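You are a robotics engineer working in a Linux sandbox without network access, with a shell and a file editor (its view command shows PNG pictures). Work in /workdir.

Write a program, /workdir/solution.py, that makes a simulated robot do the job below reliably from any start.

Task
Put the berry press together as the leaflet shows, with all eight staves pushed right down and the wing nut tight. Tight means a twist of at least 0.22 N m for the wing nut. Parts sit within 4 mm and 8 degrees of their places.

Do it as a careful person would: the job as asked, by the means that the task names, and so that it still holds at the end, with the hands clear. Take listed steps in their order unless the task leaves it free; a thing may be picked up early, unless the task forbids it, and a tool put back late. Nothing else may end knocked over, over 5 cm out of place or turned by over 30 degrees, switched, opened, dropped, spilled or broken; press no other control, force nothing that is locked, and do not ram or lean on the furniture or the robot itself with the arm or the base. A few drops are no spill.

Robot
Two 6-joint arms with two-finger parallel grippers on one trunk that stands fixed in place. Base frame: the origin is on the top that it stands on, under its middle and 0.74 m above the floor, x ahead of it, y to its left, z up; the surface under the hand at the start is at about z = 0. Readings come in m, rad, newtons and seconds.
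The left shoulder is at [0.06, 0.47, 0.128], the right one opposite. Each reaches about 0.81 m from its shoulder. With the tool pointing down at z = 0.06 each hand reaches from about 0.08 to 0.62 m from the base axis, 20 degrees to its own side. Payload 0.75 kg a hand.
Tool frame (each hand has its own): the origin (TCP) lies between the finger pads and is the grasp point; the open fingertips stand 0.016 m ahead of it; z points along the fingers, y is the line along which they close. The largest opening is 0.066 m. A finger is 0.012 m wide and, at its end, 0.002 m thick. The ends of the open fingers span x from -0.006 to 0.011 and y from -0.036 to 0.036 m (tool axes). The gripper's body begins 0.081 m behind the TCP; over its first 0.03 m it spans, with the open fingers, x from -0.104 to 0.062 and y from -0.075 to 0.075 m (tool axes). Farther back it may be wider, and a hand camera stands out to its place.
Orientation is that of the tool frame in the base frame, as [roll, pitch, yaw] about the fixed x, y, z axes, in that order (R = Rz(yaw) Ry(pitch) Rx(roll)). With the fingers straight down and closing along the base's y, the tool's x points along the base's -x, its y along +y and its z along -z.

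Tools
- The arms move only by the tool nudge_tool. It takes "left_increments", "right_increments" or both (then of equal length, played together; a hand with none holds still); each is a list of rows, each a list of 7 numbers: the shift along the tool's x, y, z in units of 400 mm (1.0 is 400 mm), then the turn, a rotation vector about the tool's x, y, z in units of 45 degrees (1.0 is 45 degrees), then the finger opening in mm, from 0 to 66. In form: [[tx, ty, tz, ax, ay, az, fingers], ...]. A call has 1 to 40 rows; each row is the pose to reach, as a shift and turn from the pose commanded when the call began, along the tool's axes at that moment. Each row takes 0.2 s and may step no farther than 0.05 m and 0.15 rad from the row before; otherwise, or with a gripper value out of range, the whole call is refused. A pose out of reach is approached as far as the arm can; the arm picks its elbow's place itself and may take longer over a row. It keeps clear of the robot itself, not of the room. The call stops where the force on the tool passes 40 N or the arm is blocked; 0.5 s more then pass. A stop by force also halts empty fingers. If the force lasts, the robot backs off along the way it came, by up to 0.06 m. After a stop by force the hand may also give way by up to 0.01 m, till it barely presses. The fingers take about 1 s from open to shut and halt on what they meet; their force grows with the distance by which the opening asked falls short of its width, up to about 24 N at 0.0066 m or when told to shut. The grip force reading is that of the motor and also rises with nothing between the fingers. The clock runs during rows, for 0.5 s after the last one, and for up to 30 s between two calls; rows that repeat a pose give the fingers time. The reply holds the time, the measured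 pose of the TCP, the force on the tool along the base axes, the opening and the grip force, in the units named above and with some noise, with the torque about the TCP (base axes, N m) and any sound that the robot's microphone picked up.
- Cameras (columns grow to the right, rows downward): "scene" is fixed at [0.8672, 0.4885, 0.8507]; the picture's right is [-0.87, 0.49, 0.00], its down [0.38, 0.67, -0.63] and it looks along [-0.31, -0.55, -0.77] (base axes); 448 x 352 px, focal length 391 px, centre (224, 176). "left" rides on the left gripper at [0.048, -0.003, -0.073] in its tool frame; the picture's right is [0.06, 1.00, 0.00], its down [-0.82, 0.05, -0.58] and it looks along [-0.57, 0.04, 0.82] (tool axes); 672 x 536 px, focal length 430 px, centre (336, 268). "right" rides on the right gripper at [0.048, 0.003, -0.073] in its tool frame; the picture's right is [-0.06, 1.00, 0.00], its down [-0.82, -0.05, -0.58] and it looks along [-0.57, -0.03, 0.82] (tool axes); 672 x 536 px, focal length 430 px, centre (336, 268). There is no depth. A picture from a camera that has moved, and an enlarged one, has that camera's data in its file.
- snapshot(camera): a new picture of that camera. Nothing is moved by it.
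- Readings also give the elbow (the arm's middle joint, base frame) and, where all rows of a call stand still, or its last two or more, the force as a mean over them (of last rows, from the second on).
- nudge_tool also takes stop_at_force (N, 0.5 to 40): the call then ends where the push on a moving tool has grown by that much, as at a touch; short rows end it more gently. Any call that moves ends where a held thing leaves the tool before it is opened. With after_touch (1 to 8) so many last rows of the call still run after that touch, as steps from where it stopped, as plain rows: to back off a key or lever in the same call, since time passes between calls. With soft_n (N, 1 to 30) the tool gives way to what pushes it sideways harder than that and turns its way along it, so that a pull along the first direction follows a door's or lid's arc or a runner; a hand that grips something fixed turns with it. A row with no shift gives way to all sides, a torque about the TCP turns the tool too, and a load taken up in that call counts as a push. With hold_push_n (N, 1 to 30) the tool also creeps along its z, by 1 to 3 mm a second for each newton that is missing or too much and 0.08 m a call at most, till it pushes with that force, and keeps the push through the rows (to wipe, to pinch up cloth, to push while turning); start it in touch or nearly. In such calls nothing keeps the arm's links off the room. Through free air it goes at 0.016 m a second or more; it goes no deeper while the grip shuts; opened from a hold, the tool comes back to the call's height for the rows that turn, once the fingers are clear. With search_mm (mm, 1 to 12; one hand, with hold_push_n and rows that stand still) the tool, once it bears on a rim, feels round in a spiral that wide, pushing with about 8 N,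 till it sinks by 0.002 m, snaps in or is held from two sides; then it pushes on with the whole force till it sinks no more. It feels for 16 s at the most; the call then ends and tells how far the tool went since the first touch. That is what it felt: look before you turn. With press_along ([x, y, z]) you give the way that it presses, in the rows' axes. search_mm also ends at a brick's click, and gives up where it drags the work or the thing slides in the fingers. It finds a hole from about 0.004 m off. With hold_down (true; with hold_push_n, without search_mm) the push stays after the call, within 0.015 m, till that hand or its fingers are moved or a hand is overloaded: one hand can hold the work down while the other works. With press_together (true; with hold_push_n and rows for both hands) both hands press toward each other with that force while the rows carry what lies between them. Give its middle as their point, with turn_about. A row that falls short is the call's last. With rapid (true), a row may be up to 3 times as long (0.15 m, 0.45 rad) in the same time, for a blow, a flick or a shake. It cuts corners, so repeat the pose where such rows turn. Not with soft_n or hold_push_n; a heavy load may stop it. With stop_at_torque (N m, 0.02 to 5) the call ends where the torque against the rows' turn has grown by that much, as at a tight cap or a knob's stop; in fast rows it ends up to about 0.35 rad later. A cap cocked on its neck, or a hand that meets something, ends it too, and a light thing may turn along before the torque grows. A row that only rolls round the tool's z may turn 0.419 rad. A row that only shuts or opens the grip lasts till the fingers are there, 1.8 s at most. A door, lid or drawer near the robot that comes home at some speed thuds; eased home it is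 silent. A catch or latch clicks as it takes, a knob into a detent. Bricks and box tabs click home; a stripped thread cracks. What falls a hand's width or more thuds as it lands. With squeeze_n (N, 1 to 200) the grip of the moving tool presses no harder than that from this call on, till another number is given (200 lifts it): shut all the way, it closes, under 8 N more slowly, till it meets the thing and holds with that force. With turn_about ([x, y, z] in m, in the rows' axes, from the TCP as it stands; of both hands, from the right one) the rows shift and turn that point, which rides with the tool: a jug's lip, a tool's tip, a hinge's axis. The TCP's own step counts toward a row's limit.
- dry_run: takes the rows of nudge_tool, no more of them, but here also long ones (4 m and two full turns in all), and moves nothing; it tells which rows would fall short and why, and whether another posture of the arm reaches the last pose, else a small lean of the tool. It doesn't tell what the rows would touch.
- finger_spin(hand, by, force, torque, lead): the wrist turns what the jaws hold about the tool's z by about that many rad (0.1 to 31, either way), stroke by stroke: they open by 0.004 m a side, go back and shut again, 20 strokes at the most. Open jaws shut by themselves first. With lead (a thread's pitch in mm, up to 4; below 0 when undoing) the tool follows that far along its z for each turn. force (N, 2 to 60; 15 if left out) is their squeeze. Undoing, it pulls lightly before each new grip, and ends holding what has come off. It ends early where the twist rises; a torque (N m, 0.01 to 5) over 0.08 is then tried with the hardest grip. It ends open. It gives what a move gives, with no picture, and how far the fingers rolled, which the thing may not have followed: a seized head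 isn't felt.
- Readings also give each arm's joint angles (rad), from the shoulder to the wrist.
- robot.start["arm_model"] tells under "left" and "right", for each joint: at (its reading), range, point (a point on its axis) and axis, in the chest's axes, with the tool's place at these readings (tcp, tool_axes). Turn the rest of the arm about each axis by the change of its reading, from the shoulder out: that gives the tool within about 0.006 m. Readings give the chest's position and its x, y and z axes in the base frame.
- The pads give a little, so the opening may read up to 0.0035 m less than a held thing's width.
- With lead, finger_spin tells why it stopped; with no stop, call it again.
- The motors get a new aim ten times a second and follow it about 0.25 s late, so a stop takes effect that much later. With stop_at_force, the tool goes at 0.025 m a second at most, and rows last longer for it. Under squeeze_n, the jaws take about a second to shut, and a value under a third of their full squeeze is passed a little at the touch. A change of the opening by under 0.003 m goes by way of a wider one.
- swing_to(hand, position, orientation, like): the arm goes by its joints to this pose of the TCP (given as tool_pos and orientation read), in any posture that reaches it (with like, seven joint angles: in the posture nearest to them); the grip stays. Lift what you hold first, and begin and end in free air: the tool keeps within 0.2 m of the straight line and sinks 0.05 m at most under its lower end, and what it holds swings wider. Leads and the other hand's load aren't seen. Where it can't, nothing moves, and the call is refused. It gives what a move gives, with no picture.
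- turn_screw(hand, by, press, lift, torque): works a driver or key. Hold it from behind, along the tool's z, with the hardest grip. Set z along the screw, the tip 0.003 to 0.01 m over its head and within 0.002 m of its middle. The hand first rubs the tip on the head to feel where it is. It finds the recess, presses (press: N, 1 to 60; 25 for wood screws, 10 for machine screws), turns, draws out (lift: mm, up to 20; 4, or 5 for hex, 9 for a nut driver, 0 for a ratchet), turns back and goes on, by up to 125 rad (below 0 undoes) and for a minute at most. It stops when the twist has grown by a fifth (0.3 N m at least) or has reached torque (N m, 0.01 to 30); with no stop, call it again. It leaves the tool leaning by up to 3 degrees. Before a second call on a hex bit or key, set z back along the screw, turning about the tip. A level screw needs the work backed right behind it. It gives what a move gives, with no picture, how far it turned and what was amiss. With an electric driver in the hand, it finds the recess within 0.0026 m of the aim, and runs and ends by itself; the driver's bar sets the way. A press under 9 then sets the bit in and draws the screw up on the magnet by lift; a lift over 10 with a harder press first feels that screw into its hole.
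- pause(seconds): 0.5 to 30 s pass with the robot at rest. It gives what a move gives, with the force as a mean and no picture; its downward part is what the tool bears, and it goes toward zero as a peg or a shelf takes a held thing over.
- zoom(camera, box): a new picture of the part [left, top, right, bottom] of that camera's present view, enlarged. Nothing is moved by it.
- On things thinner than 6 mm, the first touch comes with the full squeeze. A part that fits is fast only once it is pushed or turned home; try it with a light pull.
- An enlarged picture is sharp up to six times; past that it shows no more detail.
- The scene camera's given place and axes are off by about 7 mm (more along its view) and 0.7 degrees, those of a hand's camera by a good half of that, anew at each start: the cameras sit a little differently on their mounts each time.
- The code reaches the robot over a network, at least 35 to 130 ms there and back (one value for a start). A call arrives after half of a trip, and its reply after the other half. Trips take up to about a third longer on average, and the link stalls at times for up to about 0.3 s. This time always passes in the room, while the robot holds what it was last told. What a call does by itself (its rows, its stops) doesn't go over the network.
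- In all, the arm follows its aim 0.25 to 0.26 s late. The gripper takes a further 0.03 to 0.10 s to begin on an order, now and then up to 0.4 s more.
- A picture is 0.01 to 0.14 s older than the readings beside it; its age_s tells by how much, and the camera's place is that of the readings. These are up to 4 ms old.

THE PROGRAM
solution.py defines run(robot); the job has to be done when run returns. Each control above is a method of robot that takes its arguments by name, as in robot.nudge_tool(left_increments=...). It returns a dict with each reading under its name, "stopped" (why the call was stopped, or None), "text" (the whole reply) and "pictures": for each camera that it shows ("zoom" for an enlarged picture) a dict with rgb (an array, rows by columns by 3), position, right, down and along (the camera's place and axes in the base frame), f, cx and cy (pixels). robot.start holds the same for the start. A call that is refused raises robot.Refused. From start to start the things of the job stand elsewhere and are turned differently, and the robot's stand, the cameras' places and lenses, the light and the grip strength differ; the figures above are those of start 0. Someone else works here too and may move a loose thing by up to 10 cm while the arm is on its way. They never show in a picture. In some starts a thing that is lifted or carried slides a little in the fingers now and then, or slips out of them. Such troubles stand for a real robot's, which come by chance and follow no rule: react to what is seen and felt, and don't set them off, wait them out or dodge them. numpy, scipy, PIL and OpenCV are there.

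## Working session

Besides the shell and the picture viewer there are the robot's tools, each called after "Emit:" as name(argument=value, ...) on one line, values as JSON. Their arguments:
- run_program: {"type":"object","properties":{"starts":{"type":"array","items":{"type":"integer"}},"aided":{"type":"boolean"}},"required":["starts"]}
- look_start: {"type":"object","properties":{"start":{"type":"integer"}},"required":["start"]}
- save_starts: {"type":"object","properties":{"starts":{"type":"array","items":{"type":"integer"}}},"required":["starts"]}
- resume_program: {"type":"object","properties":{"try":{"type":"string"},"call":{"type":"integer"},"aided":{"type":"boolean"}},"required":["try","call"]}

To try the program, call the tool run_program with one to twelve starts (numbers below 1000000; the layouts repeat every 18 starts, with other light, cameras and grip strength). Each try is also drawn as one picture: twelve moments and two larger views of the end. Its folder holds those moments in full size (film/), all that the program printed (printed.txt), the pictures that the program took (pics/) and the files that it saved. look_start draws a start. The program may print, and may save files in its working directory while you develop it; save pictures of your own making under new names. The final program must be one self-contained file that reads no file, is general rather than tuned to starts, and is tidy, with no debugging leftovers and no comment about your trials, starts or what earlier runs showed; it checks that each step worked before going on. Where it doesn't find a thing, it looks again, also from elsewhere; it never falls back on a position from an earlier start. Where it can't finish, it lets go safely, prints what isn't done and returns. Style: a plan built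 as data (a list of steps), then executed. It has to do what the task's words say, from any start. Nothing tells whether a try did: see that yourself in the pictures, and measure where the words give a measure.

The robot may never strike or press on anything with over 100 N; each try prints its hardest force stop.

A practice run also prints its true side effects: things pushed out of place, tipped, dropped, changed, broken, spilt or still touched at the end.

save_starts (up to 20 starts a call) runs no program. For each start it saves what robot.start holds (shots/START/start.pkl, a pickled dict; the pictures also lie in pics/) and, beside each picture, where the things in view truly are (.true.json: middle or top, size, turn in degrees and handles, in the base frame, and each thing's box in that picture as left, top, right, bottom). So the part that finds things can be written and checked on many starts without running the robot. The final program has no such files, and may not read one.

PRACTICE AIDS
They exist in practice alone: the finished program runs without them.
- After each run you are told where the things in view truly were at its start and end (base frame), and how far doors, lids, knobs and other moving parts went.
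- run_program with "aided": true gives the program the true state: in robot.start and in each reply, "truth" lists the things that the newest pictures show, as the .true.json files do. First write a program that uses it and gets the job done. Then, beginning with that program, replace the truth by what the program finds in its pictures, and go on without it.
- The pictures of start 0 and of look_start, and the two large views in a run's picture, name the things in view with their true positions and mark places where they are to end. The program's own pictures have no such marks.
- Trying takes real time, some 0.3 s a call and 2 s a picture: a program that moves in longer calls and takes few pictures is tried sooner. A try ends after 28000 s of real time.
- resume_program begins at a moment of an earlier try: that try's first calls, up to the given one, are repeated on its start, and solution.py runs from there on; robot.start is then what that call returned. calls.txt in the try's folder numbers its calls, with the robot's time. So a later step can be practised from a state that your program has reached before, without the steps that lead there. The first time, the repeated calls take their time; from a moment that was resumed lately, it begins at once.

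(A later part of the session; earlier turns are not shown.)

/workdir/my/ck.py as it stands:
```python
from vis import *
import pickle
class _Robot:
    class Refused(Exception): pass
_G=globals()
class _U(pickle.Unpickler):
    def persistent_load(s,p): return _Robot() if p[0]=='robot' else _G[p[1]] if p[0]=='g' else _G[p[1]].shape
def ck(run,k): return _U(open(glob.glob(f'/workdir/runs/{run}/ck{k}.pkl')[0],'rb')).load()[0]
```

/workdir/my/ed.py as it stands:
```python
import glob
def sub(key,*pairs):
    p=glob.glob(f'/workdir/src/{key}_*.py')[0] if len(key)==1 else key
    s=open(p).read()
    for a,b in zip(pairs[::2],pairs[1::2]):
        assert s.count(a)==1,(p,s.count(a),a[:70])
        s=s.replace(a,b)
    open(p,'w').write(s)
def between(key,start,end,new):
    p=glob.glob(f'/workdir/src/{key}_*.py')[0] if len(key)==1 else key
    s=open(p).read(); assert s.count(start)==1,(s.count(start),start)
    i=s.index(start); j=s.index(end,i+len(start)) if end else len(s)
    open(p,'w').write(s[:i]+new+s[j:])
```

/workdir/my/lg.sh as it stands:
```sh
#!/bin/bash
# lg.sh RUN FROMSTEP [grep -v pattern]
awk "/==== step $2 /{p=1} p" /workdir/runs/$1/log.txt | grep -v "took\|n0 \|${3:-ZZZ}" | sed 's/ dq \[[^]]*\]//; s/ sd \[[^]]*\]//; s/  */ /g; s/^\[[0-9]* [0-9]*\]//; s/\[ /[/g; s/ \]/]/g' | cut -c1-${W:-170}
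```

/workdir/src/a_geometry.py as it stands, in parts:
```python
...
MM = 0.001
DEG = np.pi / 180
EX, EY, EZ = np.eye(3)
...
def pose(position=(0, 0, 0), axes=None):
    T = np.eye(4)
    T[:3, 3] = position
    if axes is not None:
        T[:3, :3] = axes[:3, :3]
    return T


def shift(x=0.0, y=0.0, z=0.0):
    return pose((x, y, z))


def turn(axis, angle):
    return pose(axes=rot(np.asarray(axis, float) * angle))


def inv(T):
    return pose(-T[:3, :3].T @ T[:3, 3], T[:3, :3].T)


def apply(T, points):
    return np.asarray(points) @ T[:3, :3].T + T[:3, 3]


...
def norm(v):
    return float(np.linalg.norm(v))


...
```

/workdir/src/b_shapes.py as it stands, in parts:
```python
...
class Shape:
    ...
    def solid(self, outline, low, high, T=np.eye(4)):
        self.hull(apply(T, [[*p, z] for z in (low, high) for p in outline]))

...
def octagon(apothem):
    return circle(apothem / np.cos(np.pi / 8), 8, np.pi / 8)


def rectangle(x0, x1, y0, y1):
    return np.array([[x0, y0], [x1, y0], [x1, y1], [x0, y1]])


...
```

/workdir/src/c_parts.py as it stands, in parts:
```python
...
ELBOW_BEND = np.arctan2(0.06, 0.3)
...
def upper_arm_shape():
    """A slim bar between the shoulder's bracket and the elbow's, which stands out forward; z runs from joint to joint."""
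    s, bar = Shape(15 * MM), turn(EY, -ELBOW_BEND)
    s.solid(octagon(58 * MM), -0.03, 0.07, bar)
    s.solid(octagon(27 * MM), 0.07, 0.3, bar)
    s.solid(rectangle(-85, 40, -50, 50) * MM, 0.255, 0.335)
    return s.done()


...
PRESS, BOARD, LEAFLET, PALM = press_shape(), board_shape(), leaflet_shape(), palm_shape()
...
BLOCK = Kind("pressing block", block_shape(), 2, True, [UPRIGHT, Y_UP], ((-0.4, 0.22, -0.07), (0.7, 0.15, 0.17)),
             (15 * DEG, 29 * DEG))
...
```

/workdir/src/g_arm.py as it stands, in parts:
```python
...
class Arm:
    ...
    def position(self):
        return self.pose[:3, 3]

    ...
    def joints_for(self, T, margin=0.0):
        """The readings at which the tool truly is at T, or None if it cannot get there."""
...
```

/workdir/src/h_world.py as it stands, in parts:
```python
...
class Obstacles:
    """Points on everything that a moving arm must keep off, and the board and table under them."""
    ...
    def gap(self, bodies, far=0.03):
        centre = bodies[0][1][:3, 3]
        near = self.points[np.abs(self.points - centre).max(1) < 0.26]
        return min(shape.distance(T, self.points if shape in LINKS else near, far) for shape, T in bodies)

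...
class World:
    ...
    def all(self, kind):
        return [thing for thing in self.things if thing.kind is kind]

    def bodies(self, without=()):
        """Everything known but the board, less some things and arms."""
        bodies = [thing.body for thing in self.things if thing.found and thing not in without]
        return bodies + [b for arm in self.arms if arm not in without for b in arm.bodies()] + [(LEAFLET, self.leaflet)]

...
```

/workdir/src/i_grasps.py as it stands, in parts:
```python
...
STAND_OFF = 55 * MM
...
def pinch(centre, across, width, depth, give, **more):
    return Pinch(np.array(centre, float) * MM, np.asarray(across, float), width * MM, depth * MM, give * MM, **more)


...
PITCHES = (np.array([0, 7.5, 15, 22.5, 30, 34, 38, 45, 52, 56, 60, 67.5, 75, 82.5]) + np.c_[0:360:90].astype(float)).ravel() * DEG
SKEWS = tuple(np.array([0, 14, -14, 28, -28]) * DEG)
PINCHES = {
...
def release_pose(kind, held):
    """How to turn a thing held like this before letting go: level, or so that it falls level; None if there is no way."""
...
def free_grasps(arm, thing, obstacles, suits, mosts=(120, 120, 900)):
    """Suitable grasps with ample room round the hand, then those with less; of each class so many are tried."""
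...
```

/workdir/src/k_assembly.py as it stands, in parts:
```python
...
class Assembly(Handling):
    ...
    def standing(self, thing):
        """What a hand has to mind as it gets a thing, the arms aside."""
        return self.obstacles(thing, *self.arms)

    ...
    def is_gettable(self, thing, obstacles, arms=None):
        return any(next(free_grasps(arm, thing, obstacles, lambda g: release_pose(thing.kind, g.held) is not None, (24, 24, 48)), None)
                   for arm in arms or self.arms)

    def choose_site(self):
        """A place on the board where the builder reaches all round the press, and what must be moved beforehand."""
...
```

View /workdir/my/a.png

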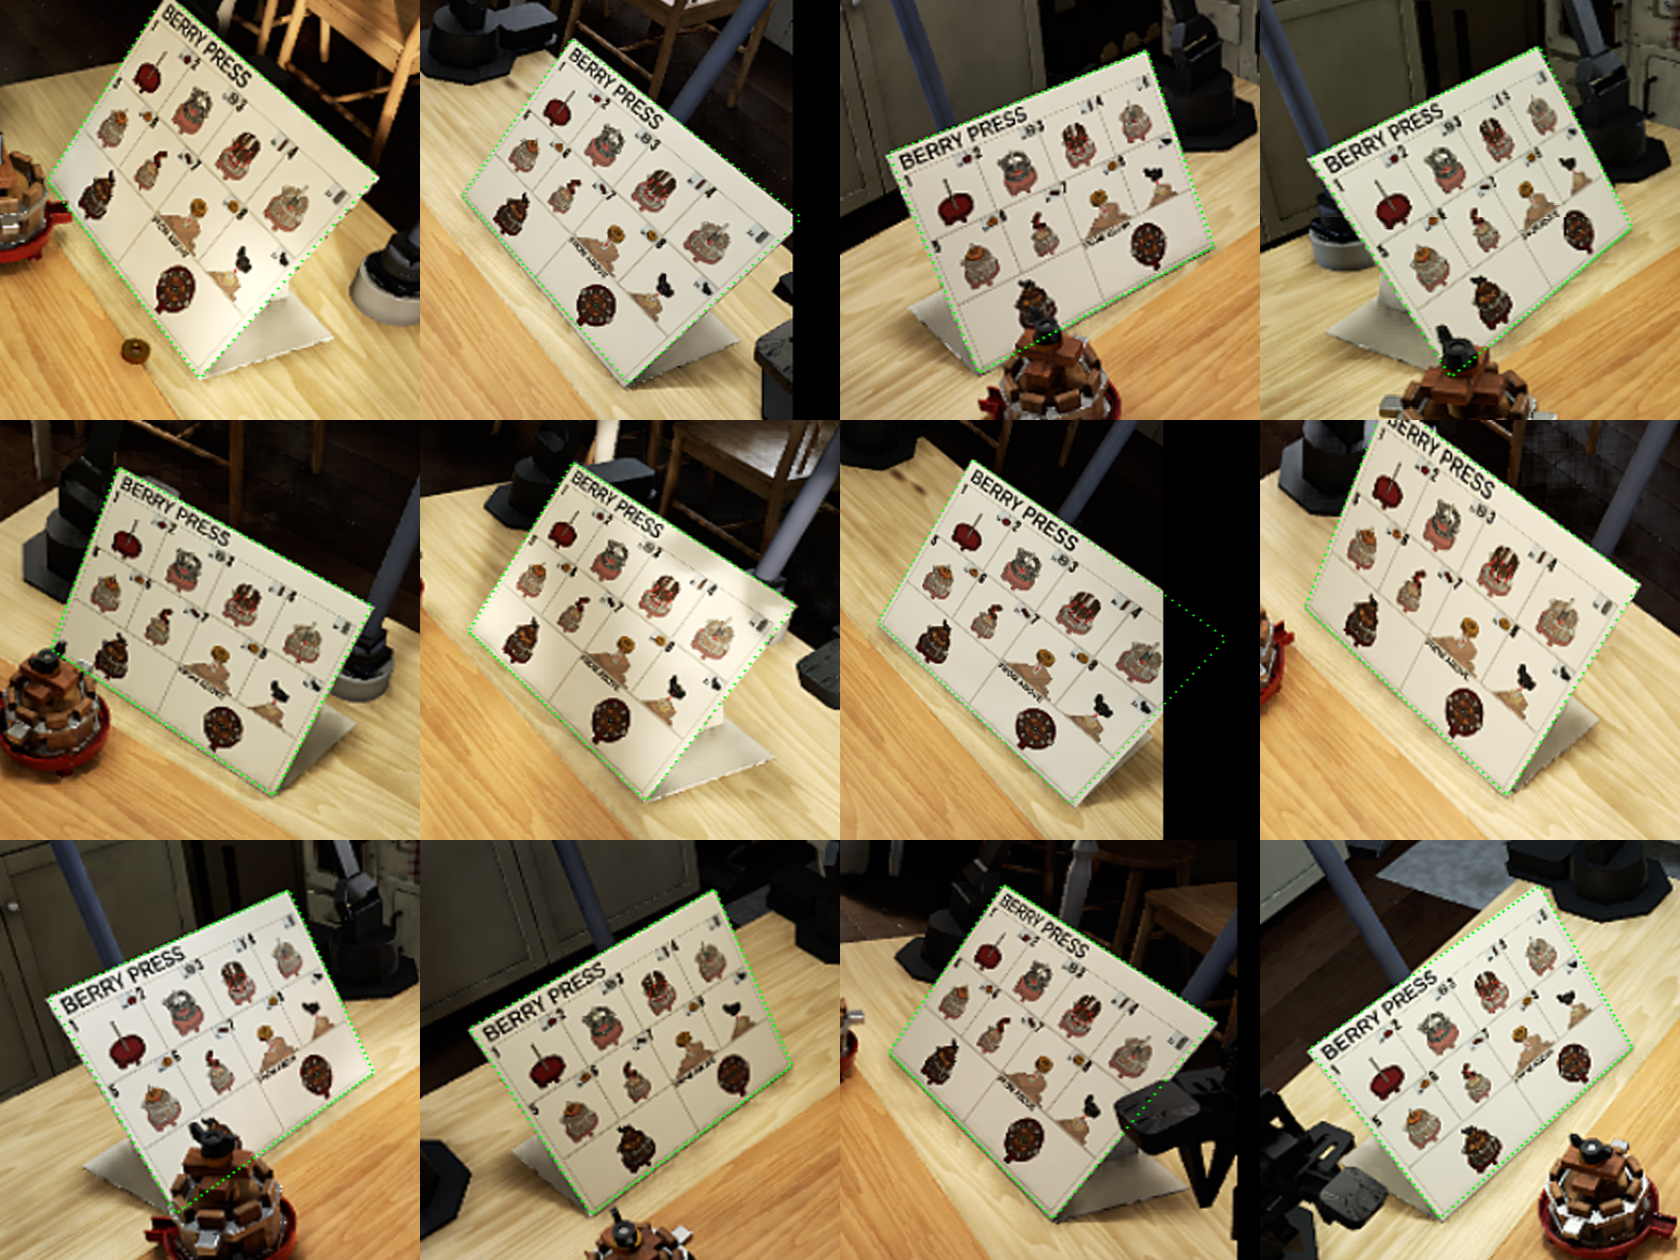

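```bash
cd /workdir/my && python3 - <<'EOF'
from ed import *
sub('i','SKEWS = tuple(np.array([0, 14, -14, 28, -28]) * DEG)','SKEWS = tuple(np.array([0, 14, -14, 28, -28, 7, -7]) * DEG)')
EOF
cat > t45.py <<'EOF'
from ck import *
for run,dy in (('034_start78',0),('034_start78',-.005),('034_start78',-.01),('024_start60',0),('024_start60',-.005)):
  job=ck(run,1); job.leaflet=shift(.208,-.174+dy)@turn(EZ,1*DEG)@shift(.095)
  b=max(job.all(BLOCK),key=lambda t:t.position[1]); L=job.leaflet
  print(run,dy,b.position)
  leaf=Obstacles([(LEAFLET,job.leaflet)],job.board.pose)
  none=Obstacles([(LEAFLET,shift(-2))],job.board.pose)
  for a in job.arms: a.balks=[]
  a=job.arms[1]; out=[]
  for g in free_grasps(a,b,none,lambda g:release_pose(BLOCK,g.held) is not None):
    T=b.pose@g.tool
    gs=[[leaf.gap([x],.06) for x in a.bodies(a.joints_for(T@shift(z=-back)),g.opening)[3:]] for back in (0,STAND_OFF)]
    out.append((np.min(gs),np.round(np.array(gs)*1e3).tolist(),a.joints_for(T).round(2).tolist(),g.pinch.centre[0]))
  for o in sorted(out,key=lambda o:-o[0])[:9:3]: print('   ',o[1:])
  t0=time.time(); print('  ',job.is_gettable(b,leaf),job.is_gettable(b,job.standing(b)),[t.kind.name for t in job.choose_site()],job.site,time.time()-t0)
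EOF
OMP_NUM_THREADS=1 python3 t45.py
```

```text
034_start78 0 [ 0.662  -0.0371  0.0219]
    ([[-3.0, 49.0], [11.0, 59.0]], [0.4, 1.11, 0.73, 1.15, 0.81, -1.39], np.float64(-0.027))
    ([[-4.0, 51.0], [10.0, 58.0]], [0.43, 1.03, 0.89, 1.21, 0.64, -1.41], np.float64(-0.027))
    ([[-5.0, 48.0], [9.0, 59.0]], [0.41, 1.13, 0.65, 1.01, 0.84, -1.26], np.float64(-0.027))
   False False ['cage'] [ 0.4292 -0.2194  0.014 ] 2.5171682834625244
034_start78 -0.005 [ 0.662  -0.0371  0.0219]
    ([[-7.0, 48.0], [6.0, 60.0]], [0.4, 1.11, 0.73, 1.15, 0.81, -1.39], np.float64(-0.027))
    ([[-8.0, 53.0], [5.0, 59.0]], [0.43, 1.03, 0.89, 1.21, 0.64, -1.41], np.float64(-0.027))
    ([[-10.0, 47.0], [4.0, 60.0]], [0.41, 1.13, 0.65, 1.01, 0.84, -1.26], np.float64(-0.027))
   False False ['cage'] [ 0.4292 -0.2194  0.014 ] 2.512878894805908
034_start78 -0.01 [ 0.662  -0.0371  0.0219]
    ([[-11.0, 49.0], [2.0, 60.0]], [0.4, 1.11, 0.73, 1.15, 0.81, -1.39], np.float64(-0.027))
    ([[-12.0, 53.0], [0.0, 60.0]], [0.43, 1.03, 0.89, 1.21, 0.64, -1.41], np.float64(-0.027))
    ([[-14.0, 48.0], [-0.0, 59.0]], [0.41, 1.13, 0.65, 1.01, 0.84, -1.26], np.float64(-0.027))
   False False ['cage'] [ 0.4291 -0.2344  0.014 ] 2.510061025619507
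024_start60 0 [ 0.6634 -0.0313  0.0219]
    ([[-5.0, 48.0], [10.0, 58.0]], [0.4, 1.12, 0.71, 1.13, 0.8, -1.37], np.float64(-0.027))
    ([[-6.0, 50.0], [8.0, 57.0]], [0.43, 1.03, 0.88, 1.19, 0.64, -1.38], np.float64(-0.027))
    ([[-7.0, 45.0], [8.0, 60.0]], [0.41, 1.14, 0.63, 0.99, 0.84, -1.23], np.float64(-0.027))
   False False ['cage'] [ 0.4304 -0.2293  0.014 ] 2.5543935298919678
024_start60 -0.005 [ 0.6634 -0.0313  0.0219]
    ([[-9.0, 49.0], [5.0, 59.0]], [0.4, 1.12, 0.71, 1.13, 0.8, -1.37], np.float64(-0.027))
    ([[-10.0, 50.0], [4.0, 59.0]], [0.43, 1.03, 0.88, 1.19, 0.64, -1.38], np.float64(-0.027))
    ([[-11.0, 46.0], [3.0, 59.0]], [0.41, 1.14, 0.63, 0.99, 0.84, -1.23], np.float64(-0.027))
   False False ['cage'] [ 0.4304 -0.2293  0.014 ] 2.5379855632781982
```

```bash
cd /workdir && awk '/==== step 1 /{p=1} /==== step 2 /{p=0} p' runs/024_start60/log.txt | grep -v "see#\|took" | cut -c1-150 | head -40; grep -v "see#\|took" runs/023_start42/log.txt | cut -c1-150 | head -30; ls runs/024_start60 | grep -v view | tr '\n' ' '
```

```text
[19 77] ==== step 1 bring the pan within reach
[19 77] search 
[19 77] search 
[19 77] relay cage right
[19 77] pick right cage 
[20 111]   r 18 rows at [ 454. -206.  137.] err [-0.5 -0.5  0.3] 0.4° dq [-1. -6.  9.  3. -8. -5.] w36.3
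[22 114]   r 9 rows at [ 454. -206.   81.] err [-1.1  0.1 -0.8] 0.3° dq [ 0.  1.  2.  2.  2. -4.] w36.3
[22 114] shut_on right cage 
[24 117]   r 5 rows at [ 454. -205.  119.] err [-0.6  0.3 -7.7] 1.1° dq [-1. 17. -1.  5.  2. -3.] w17.9
[24 117] put_down right 
[25 124]   r 28 rows at [ 601. -495.   91.] err [ 0.9 -0.3 -4. ] 0.4° dq [-0. 11. -7. -1.  2.  3.] w17.9
[27 126]   r 4 rows at [ 599. -494.   70.] err [-0.8  0.9 -6.2] 0.8° dq [ 1. 13. -2.  1.  3.  3.] w17.9
[27 126] let_go right 
[29 129]   r 6 rows at [ 599. -494.  126.] err [-0.5  1.  -6.1] 0.7° dq [ 2. 10.  3.  1.  1.  2.] w31.9
[30 129] search 
[30 129] relay pressing plate right
[30 129] pick right pressing plate 
[31 138]   r 18 rows at [ 466. -497.   99.] err [-0.6  0.6  0.4] 0.3° dq [-1. -5.  5.  4. -4. -3.] w49.9
[33 141]   r 9 rows at [ 468. -493.   45.] err [ 0.6 -0.4  1.4] 0.3° dq [ 0. -3. -0. -2. -2.  3.] w49.9
[33 141] shut_on right pressing plate 
[35 144]   r 5 rows at [ 467. -493.   87.] err [-0.5 -0.2 -1.7] 0.4° dq [ 2.  3.  1. -6. -0.  7.] w31.0
[35 144] put_down right 
[36 149]   r 14 rows at [ 429. -527.   62.] err [-0.2 -0.6 -0.7] 0.5° dq [-2.  6. -6.  1.  8. -1.] w31.0
[38 151]   r 6 rows at [ 429. -527.   38.] err [-0.2  0.3  1.7] 0.1° dq [ 0. -5.  1.  1.  2. -2.] w31.0
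[38 151] let_go right 
[40 154]   r 6 rows at [ 424. -521.   89.] err [-0.1  0.8 -1.6] 0.4° dq [ 5.  2.  3. -7. -4.  4.] w46.1
[41 154] tow right 
[42 160]   r 24 rows at [501. -66. 168.] err [-0.4 -1.   1.6] 0.2° dq [-1. -6.  4. -0. -1. -2.] w46.1
[44 163]   r 9 rows at [530. -45. 125.] err [-0.7  0.4  0.5] 0.2° dq [ 1. -1.  0.  1.  2. -3.] w46.1
[47 176]   r 50 rows at [ 440. -360.  126.] err [-3.9 20.2  1.6] 2.5° dq [50.  0. -4.  9.  2.  7.] w11.1
[48 178]   r 4 rows at [ 443. -375.  126.] err [-4.2 20.9  1.6] 2.7° dq [50. -1. -4.  8.  9.  8.] w11.1
[51 182]   r 7 rows at [ 408. -403.  180.] err [ 0.9 -0.3 -0.4] 0.4° dq [ 4.  1. -1. -9. -6. 11.] w44.7
[52 186]   r 18 rows at [ 311. -500.  279.] err [1.  0.2 0.8] 0.3° dq [ 3.  2. -4. -3.  0.  7.] w44.7
[52 186] search 
[0 0] ==== step 0 find the parts
[2 10]   l 18 rows at [310. 500. 278.] err [-0.3 -0.4  0.4] 0.2° dq [ 4. -2.  1. -3. -1.  5.] w66.2
[4 14]   r 13 rows at [ 309. -499.  278.] err [-1.1  0.8  0. ] 0.3° dq [ 1. -7.  6.  2. -4.  3.] w66.0
[14 14] inspect left 
[15 50]   l 17 rows at [425. 214. 213.] err [ 0.9  0.2 -3.4] 0.5° dq [-4.  6.  3.  5. -3.  1.] w66.2
[17 58]   l 17 rows at [310. 500. 279.] err [-0.1  0.1  1.5] 0.6° dq [ 6. -2. -3. -9.  1.  3.] w66.2
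[17 58] inspect right 
[18 62]   r 16 rows at [ 410. -221.  177.] err [-0.1  0.6 -0.7] 0.1° dq [ 2.  2.  0. -2. -2.  2.] w66.0
[20 71]   r 17 rows at [ 310. -501.  278.] err [ 0.1 -0.9  0.1] 0.2° dq [-3.  0. -0. -1. -1.  1.] w66.0
[20 71] search 
[20 71] PRINT leaflet [ 0.28 -0.17  0.  ] [ 0.13 -0.38  0.26]
[21 75]   r 16 rows at [ 660. -459.  352.] err [-2.9  1.9 -2.7] 0.5° dq [  2. -10.  21.   5.  -7.  -8.] w66.0
[23 79]   r 19 rows at [ 579. -159.  356.] err [1.7 0.2 2. ] 0.3° dq [  1.   7. -16.  -8.   9.   9.] w66.0
[24 79] PRINT lean 0.25 q0 0.525 lag -0.001 gap 11 shift 0.08 0.02 [ 38.  36. 167.] [-10.1  -6.6  -5.8]
[25 81]   r 5 rows at [ 572. -145.  355.] err [2.2 0.8 0.6] 0.3° dq [  1.   9. -16.  -9.   7.  10.] w66.0
[26 81] PRINT lean 0.25 q0 0.550 lag -0.001 gap 10 shift 0.08 0.02 [ 38.  33. 168.] [-10.   -7.1  -5. ]
[27 83]   r 5 rows at [ 564. -133.  356.] err [2.6 0.9 1.5] 0.3° dq [  0.  10. -18.  -6.   6.   6.] w66.0
[28 83] PRINT lean 0.25 q0 0.575 lag -0.000 gap 8 shift 0.07 0.02 [ 39.  30. 168.] [-6.  -3.3 -1.5]
[29 85]   r 5 rows at [ 556. -121.  357.] err [3.9 0.2 2.5] 0.6° dq [ -1.  11. -19. -12.   1.   6.] w66.0
[30 85] PRINT lean 0.25 q0 0.600 lag 0.001 gap 7 shift 0.08 0.02 [ 40.  28. 169.] [2.2 2.4 3. ]
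[31 86]   r 5 rows at [ 547. -108.  356.] err [3.1 0.6 1.5] 0.5° dq [ -0.  10. -17. -12.   2.  10.] w66.0
[32 86] PRINT lean 0.25 q0 0.625 lag 0.000 gap 5 shift 0.09 0.02 [ 40.  25. 169.] [-1.1 -2.1  0.7]
[33 88]   r 5 rows at [537. -96. 356.] err [2.9 1.  1.6] 0.4° dq [  0.  10. -17. -10.   3.   9.] w66.0
[34 88] PRINT lean 0.25 q0 0.650 lag -0.000 gap 4 shift 0.08 0.02 [ 41.  22. 169.] [-3.5 -3.2 -1. ]
[35 90]   r 5 rows at [527. -84. 356.] err [2.3 0.7 1.8] 0.2° dq [ -1.   9. -18.  -4.   8.   3.] w66.0
[36 90] PRINT lean 0.25 q0 0.675 lag 0.001 gap 2 shift 0.08 0.03 [ 41.  20. 169.] [-7.1 -5.2 -2.6]
[37 92]   r 5 rows at [518. -73. 356.] err [2.9 0.1 1.9] 0.2° dq [ -3.   9. -19.   1.   8.  -4.] w66.0
[38 92] PRINT lean 0.25 q0 0.700 lag 0.003 gap 1 shift 0.08 0.02 [ 42.  17. 170.] [-4.8 -4.1 -1.7]
[39 93]   r 5 rows at [508. -61. 357.] err [2.5 1.2 2.4] 0.4° dq [  1.   9. -19. -12.   5.   9.] w66.0
[40 93] PRINT lean 0.25 q0 0.725 lag -0.001 gap 2 shift 0.08 0.03 [ 42.  14. 170.] [-6.8 -7.  -5. ]
calls.txt ck0.pkl ck1.pkl ck10.pkl ck11.pkl ck12.pkl ck13.pkl ck14.pkl ck15.pkl ck16.pkl ck17.pkl ck18.pkl ck19.pkl ck2.pkl ck3.pkl ck4.pkl ck5.pkl ck6.pkl ck7.pkl ck8.pkl ck9.pkl film.png log.txt printed.txt sees.pkl solution.py wrench.txt 
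```

```bash
cd /workdir && grep "PRINT lean" runs/023_start42/log.txt | awk '{print $5,$7,$9,$11,$13,$14}' | awk '{if($1!=p){if(p)print a"\n"b"\n"c; } a=b;b=c;c=$0;p=$1} END{print a"\n"b"\n"c}'; awk '/==== step 14 /{p=1} /==== step 15 /{p=0} p' runs/024_start60/log.txt | grep -v "see#\|took" | cut -c1-150 | head -16; cat my/x3.py | head -30
```

```text
0.25 0.925 0.004 2 0.11 0.02
0.25 0.950 0.002 2 0.09 0.02
0.25 0.975 -0.001 2 0.09 0.02
0.55 0.925 -0.002 -41 0.02 0.01
0.55 0.950 -0.001 -38 0.03 0.01
0.55 0.975 0.001 -35 0.05 0.01
0.85 0.500 0.001 -20 -0.17 -0.14
0.85 0.525 0.001 -23 0.15 -1.48
0.85 0.550 -0.000 -27 2.80 -2.98
1.10 0.425 -0.003 -19 0.02 0.03
1.10 0.450 -0.004 -23 0.00 0.02
1.10 0.475 0.000 -26 1.62 -1.20
[315 800] ==== step 14 fit the upper block
[315 800] is_seated pressing block
[315 800] search 
[315 800] search 
[315 800] relay pressing block right
[315 800] pick right pressing block 
[317 814]   r 42 rows at [ 628. -107.   62.] err [ 0.2 -1.1  0.3] 0.4° dq [-2. -1. -1. -5.  4. -3.] w41.2
[319 817]   r 9 rows at [648. -62.  36.] err [-0.8  1.   1.1] 0.2° dq [ 3. -4.  6.  4. -5. -3.] w41.2
[319 817] shut_on right pressing block 
[321 819]   r 5 rows at [648. -62.  75.] err [-0.5  1.2 -4.9] 0.4° dq [ 2.  9. -5. -1.  0.  3.] w28.8
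[321 819] put_down right 
[322 826]   r 20 rows at [ 455. -168.   81.] err [ 1.2 -0.1 -0.3] 0.3° dq [-2.  2. -3.  3. -2.  0.] w28.8
[324 829]   r 6 rows at [ 455. -168.   54.] err [0.1 1.  2.9] 0.4° dq [ 2. -3. -5.  2.  4. -0.] w28.8
[324 829] let_go right 
[326 832]   r 6 rows at [ 488. -188.   94.] err [0.8 0.2 1.9] 0.6° dq [  1.   1. -11.  -4.   4.  11.] w43.8
[327 832] search 
for t in job.things: t.__dict__.setdefault('propped', False)
```

```bash
cd /workdir/my && cat > t47.py <<'EOF'
from ck import *
job=ck('021_start42',1); a=job.arms[1]
for L in (shift(.208,-.174)@turn(EZ,1*DEG)@shift(.095),shift(.204,-.178)@turn(EZ,1*DEG)@shift(.095)):
  leaf=Obstacles([(LEAFLET,L)],job.board.pose)
  for q0,q1 in ((.975,.25),(.7,.55),(.975,.55),(.5,.85),(.525,.85),(.45,1.1),(.475,1.1),(.43,1.03),(.4,1.11)):
    q=np.array([q0,q1,.8,0,1,0]); sh,T=a.bodies(q)[3]
    loc=apply(inv(T@turn(EY,-ELBOW_BEND)),leaf.points); m=(loc[:,2]>0)&(loc[:,2]<.34); k=np.argmin(np.linalg.norm(loc[m,:2],axis=1))
    print(q0,q1,'gap %.0f'%(1e3*leaf.gap([(sh,T)],.06)),(loc[m][k]*1e3).round(),leaf.points[m][k].round(3))
EOF
OMP_NUM_THREADS=1 python3 t47.py; grep "PRINT lean 0.55" ../runs/023_start42/log.txt | awk '{print $7,$9,$11,$13,$14}' | tr '\n' ';'
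```

```text
0.975 0.25 gap 59 [ 90. -36. 161.] [ 0.159 -0.384  0.263]
0.7 0.55 gap 16 [ 43.  -1. 183.] [ 0.159 -0.384  0.263]
0.975 0.55 gap 21 [ 38. -36. 180.] [ 0.159 -0.384  0.263]
0.5 0.85 gap -8 [  9.  18. 181.] [ 0.172 -0.384  0.242]
0.525 0.85 gap -10 [  0.  17. 184.] [ 0.168 -0.384  0.251]
0.45 1.1 gap -10 [  3.  17. 175.] [ 0.192 -0.384  0.207]
0.475 1.1 gap -14 [  3.  13. 176.] [ 0.192 -0.384  0.207]
0.43 1.03 gap -5 [  9.  22. 173.] [ 0.187 -0.384  0.211]
0.4 1.11 gap -4 [  1.  24. 175.] [ 0.192 -0.384  0.207]
0.975 0.25 gap 56 [ 85. -35. 160.] [ 0.155 -0.388  0.263]
0.7 0.55 gap 11 [ 38.  -1. 180.] [ 0.155 -0.388  0.263]
0.975 0.55 gap 20 [ 34. -35. 177.] [ 0.155 -0.388  0.263]
0.5 0.85 gap -10 [  5.  17. 177.] [ 0.168 -0.388  0.242]
0.525 0.85 gap -14 [  6.  13. 177.] [ 0.168 -0.388  0.242]
0.45 1.1 gap -12 [  0.  15. 171.] [ 0.188 -0.388  0.207]
0.475 1.1 gap -16 [  1.  11. 171.] [ 0.188 -0.388  0.207]
0.43 1.03 gap -7 [  6.  20. 169.] [ 0.183 -0.388  0.211]
0.4 1.11 gap -7 [  8.  20. 170.] [ 0.193 -0.388  0.198]
0.300 -0.001 10 0.09 0.06;0.325 0.000 8 0.06 0.06;0.350 -0.002 5 0.05 0.05;0.375 -0.001 2 0.05 -0.00;0.400 -0.001 -1 0.06 0.03;0.425 -0.001 -2 0.04 0.02;0.450 0.001 -5 0.04 0.02;0.475 -0.001 -7 0.04 0.01;0.500 0.000 -10 0.04 0.02;0.525 -0.001 -13 0.04 0.02;0.550 0.000 -16 0.04 0.02;0.575 0.001 -18 0.04 0.02;0.600 0.001 -19 0.04 0.02;0.625 -0.001 -22 0.04 0.02;0.650 0.001 -25 0.04 0.01;0.675 0.004 -28 0.04 0.02;0.700 0.000 -31 0.04 0.02;0.725 0.001 -33 0.03 0.02;0.750 -0.000 -35 0.03 0.01;0.775 0.000 -37 0.02 0.01;0.800 -0.001 -38 0.02 0.01;0.825 -0.000 -39 0.01 0.00;0.850 0.003 -40 0.01 0.01;0.875 0.001 -39 0.01 0.00;0.900 0.003 -39 0.00 0.01;0.925 -0.002 -41 0.02 0.01;0.950 -0.001 -38 0.03 0.01;0.975 0.001 -35 0.05 0.01;
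```

```bash
cd /workdir/my && python3 - <<'EOF'
from ed import *
sub('i','SKEWS = tuple(np.array([0, 14, -14, 28, -28, 7, -7]) * DEG)','SKEWS = tuple(np.array([0, 14, -14, 28, -28]) * DEG)')
sub('c','s.solid(octagon(27 * MM), 0.07, 0.3, bar)','s.solid(rectangle(-27, 27, -14, 14) * MM, 0.07, 0.3, bar)')
EOF
OMP_NUM_THREADS=1 python3 t45.py
```

```text
034_start78 0 [ 0.662  -0.0371  0.0219]
    ([[5.0, 51.0], [17.0, 58.0]], [0.43, 1.03, 0.89, 1.21, 0.64, -1.41], np.float64(-0.027))
    ([[3.0, 50.0], [15.0, 59.0]], [0.44, 1.05, 0.83, 1.04, 0.67, -1.24], np.float64(-0.027))
    ([[1.0, 48.0], [13.0, 58.0]], [0.45, 1.07, 0.74, 0.87, 0.73, -1.08], np.float64(-0.027))
   True False ['cage', 'pressing plate'] [ 0.4285 -0.3844  0.014 ] 15.026182889938354
034_start78 -0.005 [ 0.662  -0.0371  0.0219]
    ([[0.0, 53.0], [13.0, 59.0]], [0.43, 1.03, 0.89, 1.21, 0.64, -1.41], np.float64(-0.027))
    ([[-1.0, 50.0], [12.0, 59.0]], [0.44, 1.05, 0.83, 1.04, 0.67, -1.24], np.float64(-0.027))
    ([[-2.0, 48.0], [11.0, 58.0]], [0.44, 1.07, 0.8, 1.15, 0.65, -1.33], np.float64(-0.016))
   False False ['cage'] [ 0.4292 -0.2194  0.014 ] 2.2915074825286865
034_start78 -0.01 [ 0.662  -0.0371  0.0219]
    ([[-4.0, 53.0], [10.0, 60.0]], [0.43, 1.03, 0.89, 1.21, 0.64, -1.41], np.float64(-0.027))
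    ([[-6.0, 50.0], [8.0, 57.0]], [0.44, 1.05, 0.83, 1.04, 0.67, -1.24], np.float64(-0.027))
    ([[-6.0, 49.0], [7.0, 57.0]], [0.44, 1.07, 0.8, 1.15, 0.65, -1.33], np.float64(-0.016))
   False False ['cage'] [ 0.4291 -0.2344  0.014 ] 2.2575559616088867
024_start60 0 [ 0.6634 -0.0313  0.0219]
    ([[3.0, 50.0], [16.0, 57.0]], [0.43, 1.03, 0.88, 1.19, 0.64, -1.38], np.float64(-0.027))
    ([[1.0, 49.0], [14.0, 57.0]], [0.44, 1.05, 0.81, 1.01, 0.67, -1.21], np.float64(-0.027))
    ([[-1.0, 47.0], [14.0, 59.0]], [0.44, 1.08, 0.78, 1.13, 0.65, -1.3], np.float64(-0.016))
   True False ['cage', 'pressing plate'] [ 0.4457 -0.3793  0.014 ] 13.007760763168335
024_start60 -0.005 [ 0.6634 -0.0313  0.0219]
    ([[-1.0, 50.0], [12.0, 59.0]], [0.43, 1.03, 0.88, 1.19, 0.64, -1.38], np.float64(-0.027))
    ([[-3.0, 50.0], [11.0, 57.0]], [0.44, 1.05, 0.81, 1.01, 0.67, -1.21], np.float64(-0.027))
    ([[-4.0, 47.0], [9.0, 58.0]], [0.44, 1.08, 0.78, 1.13, 0.65, -1.3], np.float64(-0.016))
   False False ['cage'] [ 0.4304 -0.2293  0.014 ] 2.2066664695739746
```

```bash
cd /workdir/my && sed -i 's/rectangle(-27, 27, -14, 14)/rectangle(-27, 27, -8, 8)/' ../src/c_parts.py && OMP_NUM_THREADS=1 python3 t45.py | grep -v "^    (" ; W=120 ./lg.sh 034_start87 10 "see#.*\(pan\|cage\|nut\|collar\|block\|plate\|tube\)\|is_seated\|recover" | sed -n 1,60p
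```

```text
034_start78 0 [ 0.662  -0.0371  0.0219]
   True False ['cage'] [ 0.4287 -0.3394  0.014 ] 9.520119905471802
034_start78 -0.005 [ 0.662  -0.0371  0.0219]
   True False ['cage', 'pressing plate'] [ 0.4586 -0.3696  0.014 ] 12.721472263336182
034_start78 -0.01 [ 0.662  -0.0371  0.0219]
   True False ['cage', 'pressing plate'] [ 0.4435 -0.3845  0.014 ] 12.692476034164429
024_start60 0 [ 0.6634 -0.0313  0.0219]
   True False ['cage', 'pressing plate'] [ 0.4306 -0.3493  0.014 ] 12.640962362289429
024_start60 -0.005 [ 0.6634 -0.0313  0.0219]
   True False ['cage', 'pressing plate'] [ 0.4307 -0.3793  0.014 ] 13.454005479812622
 ==== step 10 fit stave 8
 fetch_stave
 relay stave left
 l 20 rows at [310. 500. 279.] err [-0.2 -0.3 0.6] 0.2° w45.8
 pick right stave 
 r 28 rows at [466. -454. 81.] err [0.6 -0.2 0.1] 0.3° w45.9
 see#252 r>stave 0.35 n120 [-5.3 3.9 -3.5] [-0.1 0.3 -1.3]
 see#253 r>stave 0.35 n120 [-5.3 3.9 -3.5] [-0.1 0.3 -1.3]
 PRINT fit stave 8: the stave is not where it was
 r 15 rows at [308. -500. 279.] err [-1.9 0.1 1.] 0.5° w45.9
 see#260 s>stave 0.62 n209 [3.6 -0.3 1.1] [0.1 4.1 1.1]
 fetch_stave
 relay stave left
 pick right stave 
 r 13 rows at [383. -457. 87.] err [-1. 0.8 -2.2] 0.3° w45.9
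 see#263 r>stave 0.26 n221 [0.8 1.2 -0.1] [-0. 0.3 -0.9]
 see#264 r>stave 0.26 n221 [0.8 1.2 -0.1] [-0. 0.3 -0.9]
 PRINT fit stave 8: the stave is not where it was
 r 14 rows at [310. -500. 280.] err [-0.2 0.3 1.8] 0.4° w45.9
 see#271 s>stave 0.64 n208 [3.1 0.4 -1.3] [0.2 1.5 0.4]
 fetch_stave
 relay stave left
 pick right stave 
 r 30 rows at [409. -451. 83.] err [-1.3 0.7 -2.6] 0.6° w50.2
 see#272 r>stave 0.42 n196 [-10.6 2.4 -5.1] [-0.6 0.9 -1.1]
 see#273 r>stave 0.42 n196 [-10.6 2.4 -5.1] [-0.6 0.9 -1.1]
 PRINT fit stave 8: the stave is not where it was
 r 30 rows at [310. -499. 279.] err [0.2 0.6 1.] 0.5° w50.2
 see#280 s>stave 0.63 n208 [3.1 0.4 -1.3] [0.2 1.6 0.4]
 fetch_stave
 relay stave left
 pick right stave 
 r 13 rows at [384. -459. 90.] err [-0. -0.9 0.2] 0.4° w45.9
 see#283 r>stave 0.27 n222 [0.6 1. 0.4] [-0.3 -0.3 -1.]
 see#284 r>stave 0.27 n222 [0.6 1. 0.4] [-0.3 -0.3 -1.]
 PRINT fit stave 8: the stave is not where it was
 r 14 rows at [311. -499. 278.] err [0.9 0.6 -0.2] 0.2° w45.9
 see#291 s>stave 0.63 n208 [3. 0.4 -1.3] [0.1 1.5 0.4]
 fetch_stave
 relay stave left
 pick right stave 
 r 14 rows at [459. -458. 86.] err [0.5 -0.6 1.1] 0.2° w45.9
 see#292 r>stave 0.34 n117 [-5.9 1.2 -3.4] [-0.1 0.4 -1.1]
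 see#293 r>stave 0.34 n117 [-5.9 1.2 -3.4] [-0.1 0.4 -1.1]
 PRINT fit stave 8: the stave is not where it was
 r 15 rows at [309. -501. 277.] err [-0.7 -0.6 -0.8] 0.3° w45.9
 fetch_stave
 search 
 see#300 s>stave 0.81 n174 [-3.5 4. -3.6] [0.2 0.3 0.4]
 pick left stave 
 l 21 rows at [433. 102. 87.] err [0.3 0.5 0.2] 0.4° w45.8
 see#303 l>stave 0.68 n134 [1.2 1.2 -1.5] [-0.1 -0.2 -0.6]
 see#304 l>stave 0.68 n134 [0.3 0. -1.1] [-0. -0.1 -0.]
 l 9 rows at [433. 101. 36.] err [-0.7 -1.3 4.1] 0.3° w44.9
 l 5 rows at [433. 100. 35.] err [-1. -2.4 3.7] 0.7° w46.4
 shut_on left stave 
 l 5 rows at [433. 102. 70.] err [-1.2 0.1 -7.] 0.6° w27.1
 hand_over
 l 18 rows at [397. 142. 109.] err [0.3 0.5 -2.7] 0.7° w27.1
 see#305 l>stave 0.85 n137 [0.8 1.6 -0.5] [-0.5 -0.3 -0.2]
```

```bash
cd /workdir/my && OMP_NUM_THREADS=1 python3 sv.py 034_start87 260 263 300; cp a.png b.png;  W=120 ./lg.sh 034_start82 11 "see#.*\(pan\|cage\|nut\|collar\|block\|plate\|stave\)\|is_seated\|recover" | sed -n 1,64p
```

```text
 ==== step 11 fit the drain tube
 search 
 search 
 relay drain tube right
 l 22 rows at [310. 499. 282.] err [-0.2 -1.2 3.8] 0.8° w45.9
 pick right drain tube 
 r 24 rows at [292. -434. 65.] err [1.1 -1.7 -0.3] 0.2° w33.8
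 see#356 r>tube 0.27 n155 [1.9 1.4 2.3] [-0.5 -0.1 -0.4]
 see#357 r>tube 0.27 n155 [1.9 1.4 2.3] [-0.5 -0.1 -0.4]
 PRINT fit the drain tube: the drain tube is not where it was
 r 24 rows at [309. -499. 279.] err [-1.3 1.5 0.9] 0.2° w33.8
 see#363 s>tube 0.60 n85 [0.8 1. 1.2] [-0.2 0.1 0.4]
 search 
 search 
 relay drain tube right
 pick right drain tube 
 r 20 rows at [320. -404. 79.] err [-0.4 -0.5 -1.1] 0.2° w36.8
 see#366 r>tube 0.21 n206 [6.9 7.6 7.9] [-0.1 -0.1 0.7]
 see#367 r>tube 0.21 n206 [6.9 7.6 7.9] [-0.1 -0.1 0.7]
 PRINT fit the drain tube: the drain tube is not where it was
 r 21 rows at [310. -500. 279.] err [-0.3 0.4 1.1] 0.5° w36.8
 see#373 s>tube 0.62 n85 [1.1 1.3 1.6] [-0.1 0.1 0.3]
 search 
 search 
 relay drain tube right
 pick right drain tube 
 r 24 rows at [290. -434. 63.] err [-0.5 0.1 -1.7] 0.3° w33.8
 see#376 r>tube 0.21 n152 [2. 2.6 3.1] [-0.1 0.1 -1.]
 see#377 r>tube 0.21 n152 [2. 2.6 3.1] [-0.1 0.1 -1.]
 PRINT fit the drain tube: the drain tube is not where it was
 r 25 rows at [310. -500. 279.] err [-0.3 -0.5 0.9] 0.2° w33.8
 see#383 s>tube 0.63 n85 [0.9 1.2 1.4] [-0.2 0.1 0.5]
 search 
 search 
 relay drain tube right
 pick right drain tube 
 r 24 rows at [290. -434. 64.] err [-0.8 -0.2 -1.4] 0.3° w33.8
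 see#386 r>tube 0.26 n150 [2.6 1.7 3.1] [-0. 0.8 -3.]
 see#387 r>tube 0.26 n150 [2.6 1.7 3.1] [-0. 0.8 -3.]
 PRINT fit the drain tube: the drain tube is not where it was
 r 24 rows at [309. -499. 279.] err [-1.1 0.6 1.2] 0.1° w33.8
 see#393 s>tube 0.63 n85 [1.1 1.3 1.6] [-0.2 0. 0.5]
 search 
 search 
 relay drain tube right
 pick right drain tube 
 r 28 rows at [316. -406. 76.] err [-0.4 0.4 -0.1] 0.1° w33.8
 see#394 r>tube 0.11 n191 [2.3 -1.3 -0.5] [-0.1 0. -0.1]
 see#395 r>tube 0.11 n191 [2.3 -1.3 -0.5] [-0.1 0. -0.1]
 see#396 r>tube 0.82 n201 [-0. -0.1 0.2] [-0. 0. 0.3]
 PRINT fit the drain tube: the drain tube is not where it was
 r 29 rows at [310. -500. 278.] err [0.2 -0.5 0.1] 0.4° w33.8
 see#397 s>tube 0.81 n103 [-1.2 0.2 -1.6] [-0.6 0.8 0.3]
 search 
 search 
 pick right drain tube 
 r 16 rows at [334. -366. 120.] err [-1. 0.6 0.6] 0.3° w43.6
 see#405 r>tube 0.82 n181 [-0.6 0.2 0.4] [-0.8 0.3 -1.1]
 see#406 r>tube 0.83 n181 [-0. -0.1 0.2] [-0.1 0. -0.5]
 r 9 rows at [336. -364. 65.] err [0.1 0.5 0.4] 0.4° w43.6
 shut_on right drain tube 
 r 5 rows at [335. -364. 108.] err [-0.3 0.8 -1.2] 0.3° w24.7
 r 24 rows at [393. -227. 244.] err [0.2 0.7 -2.7] 0.5° w24.7
 line_up drain tube 
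```

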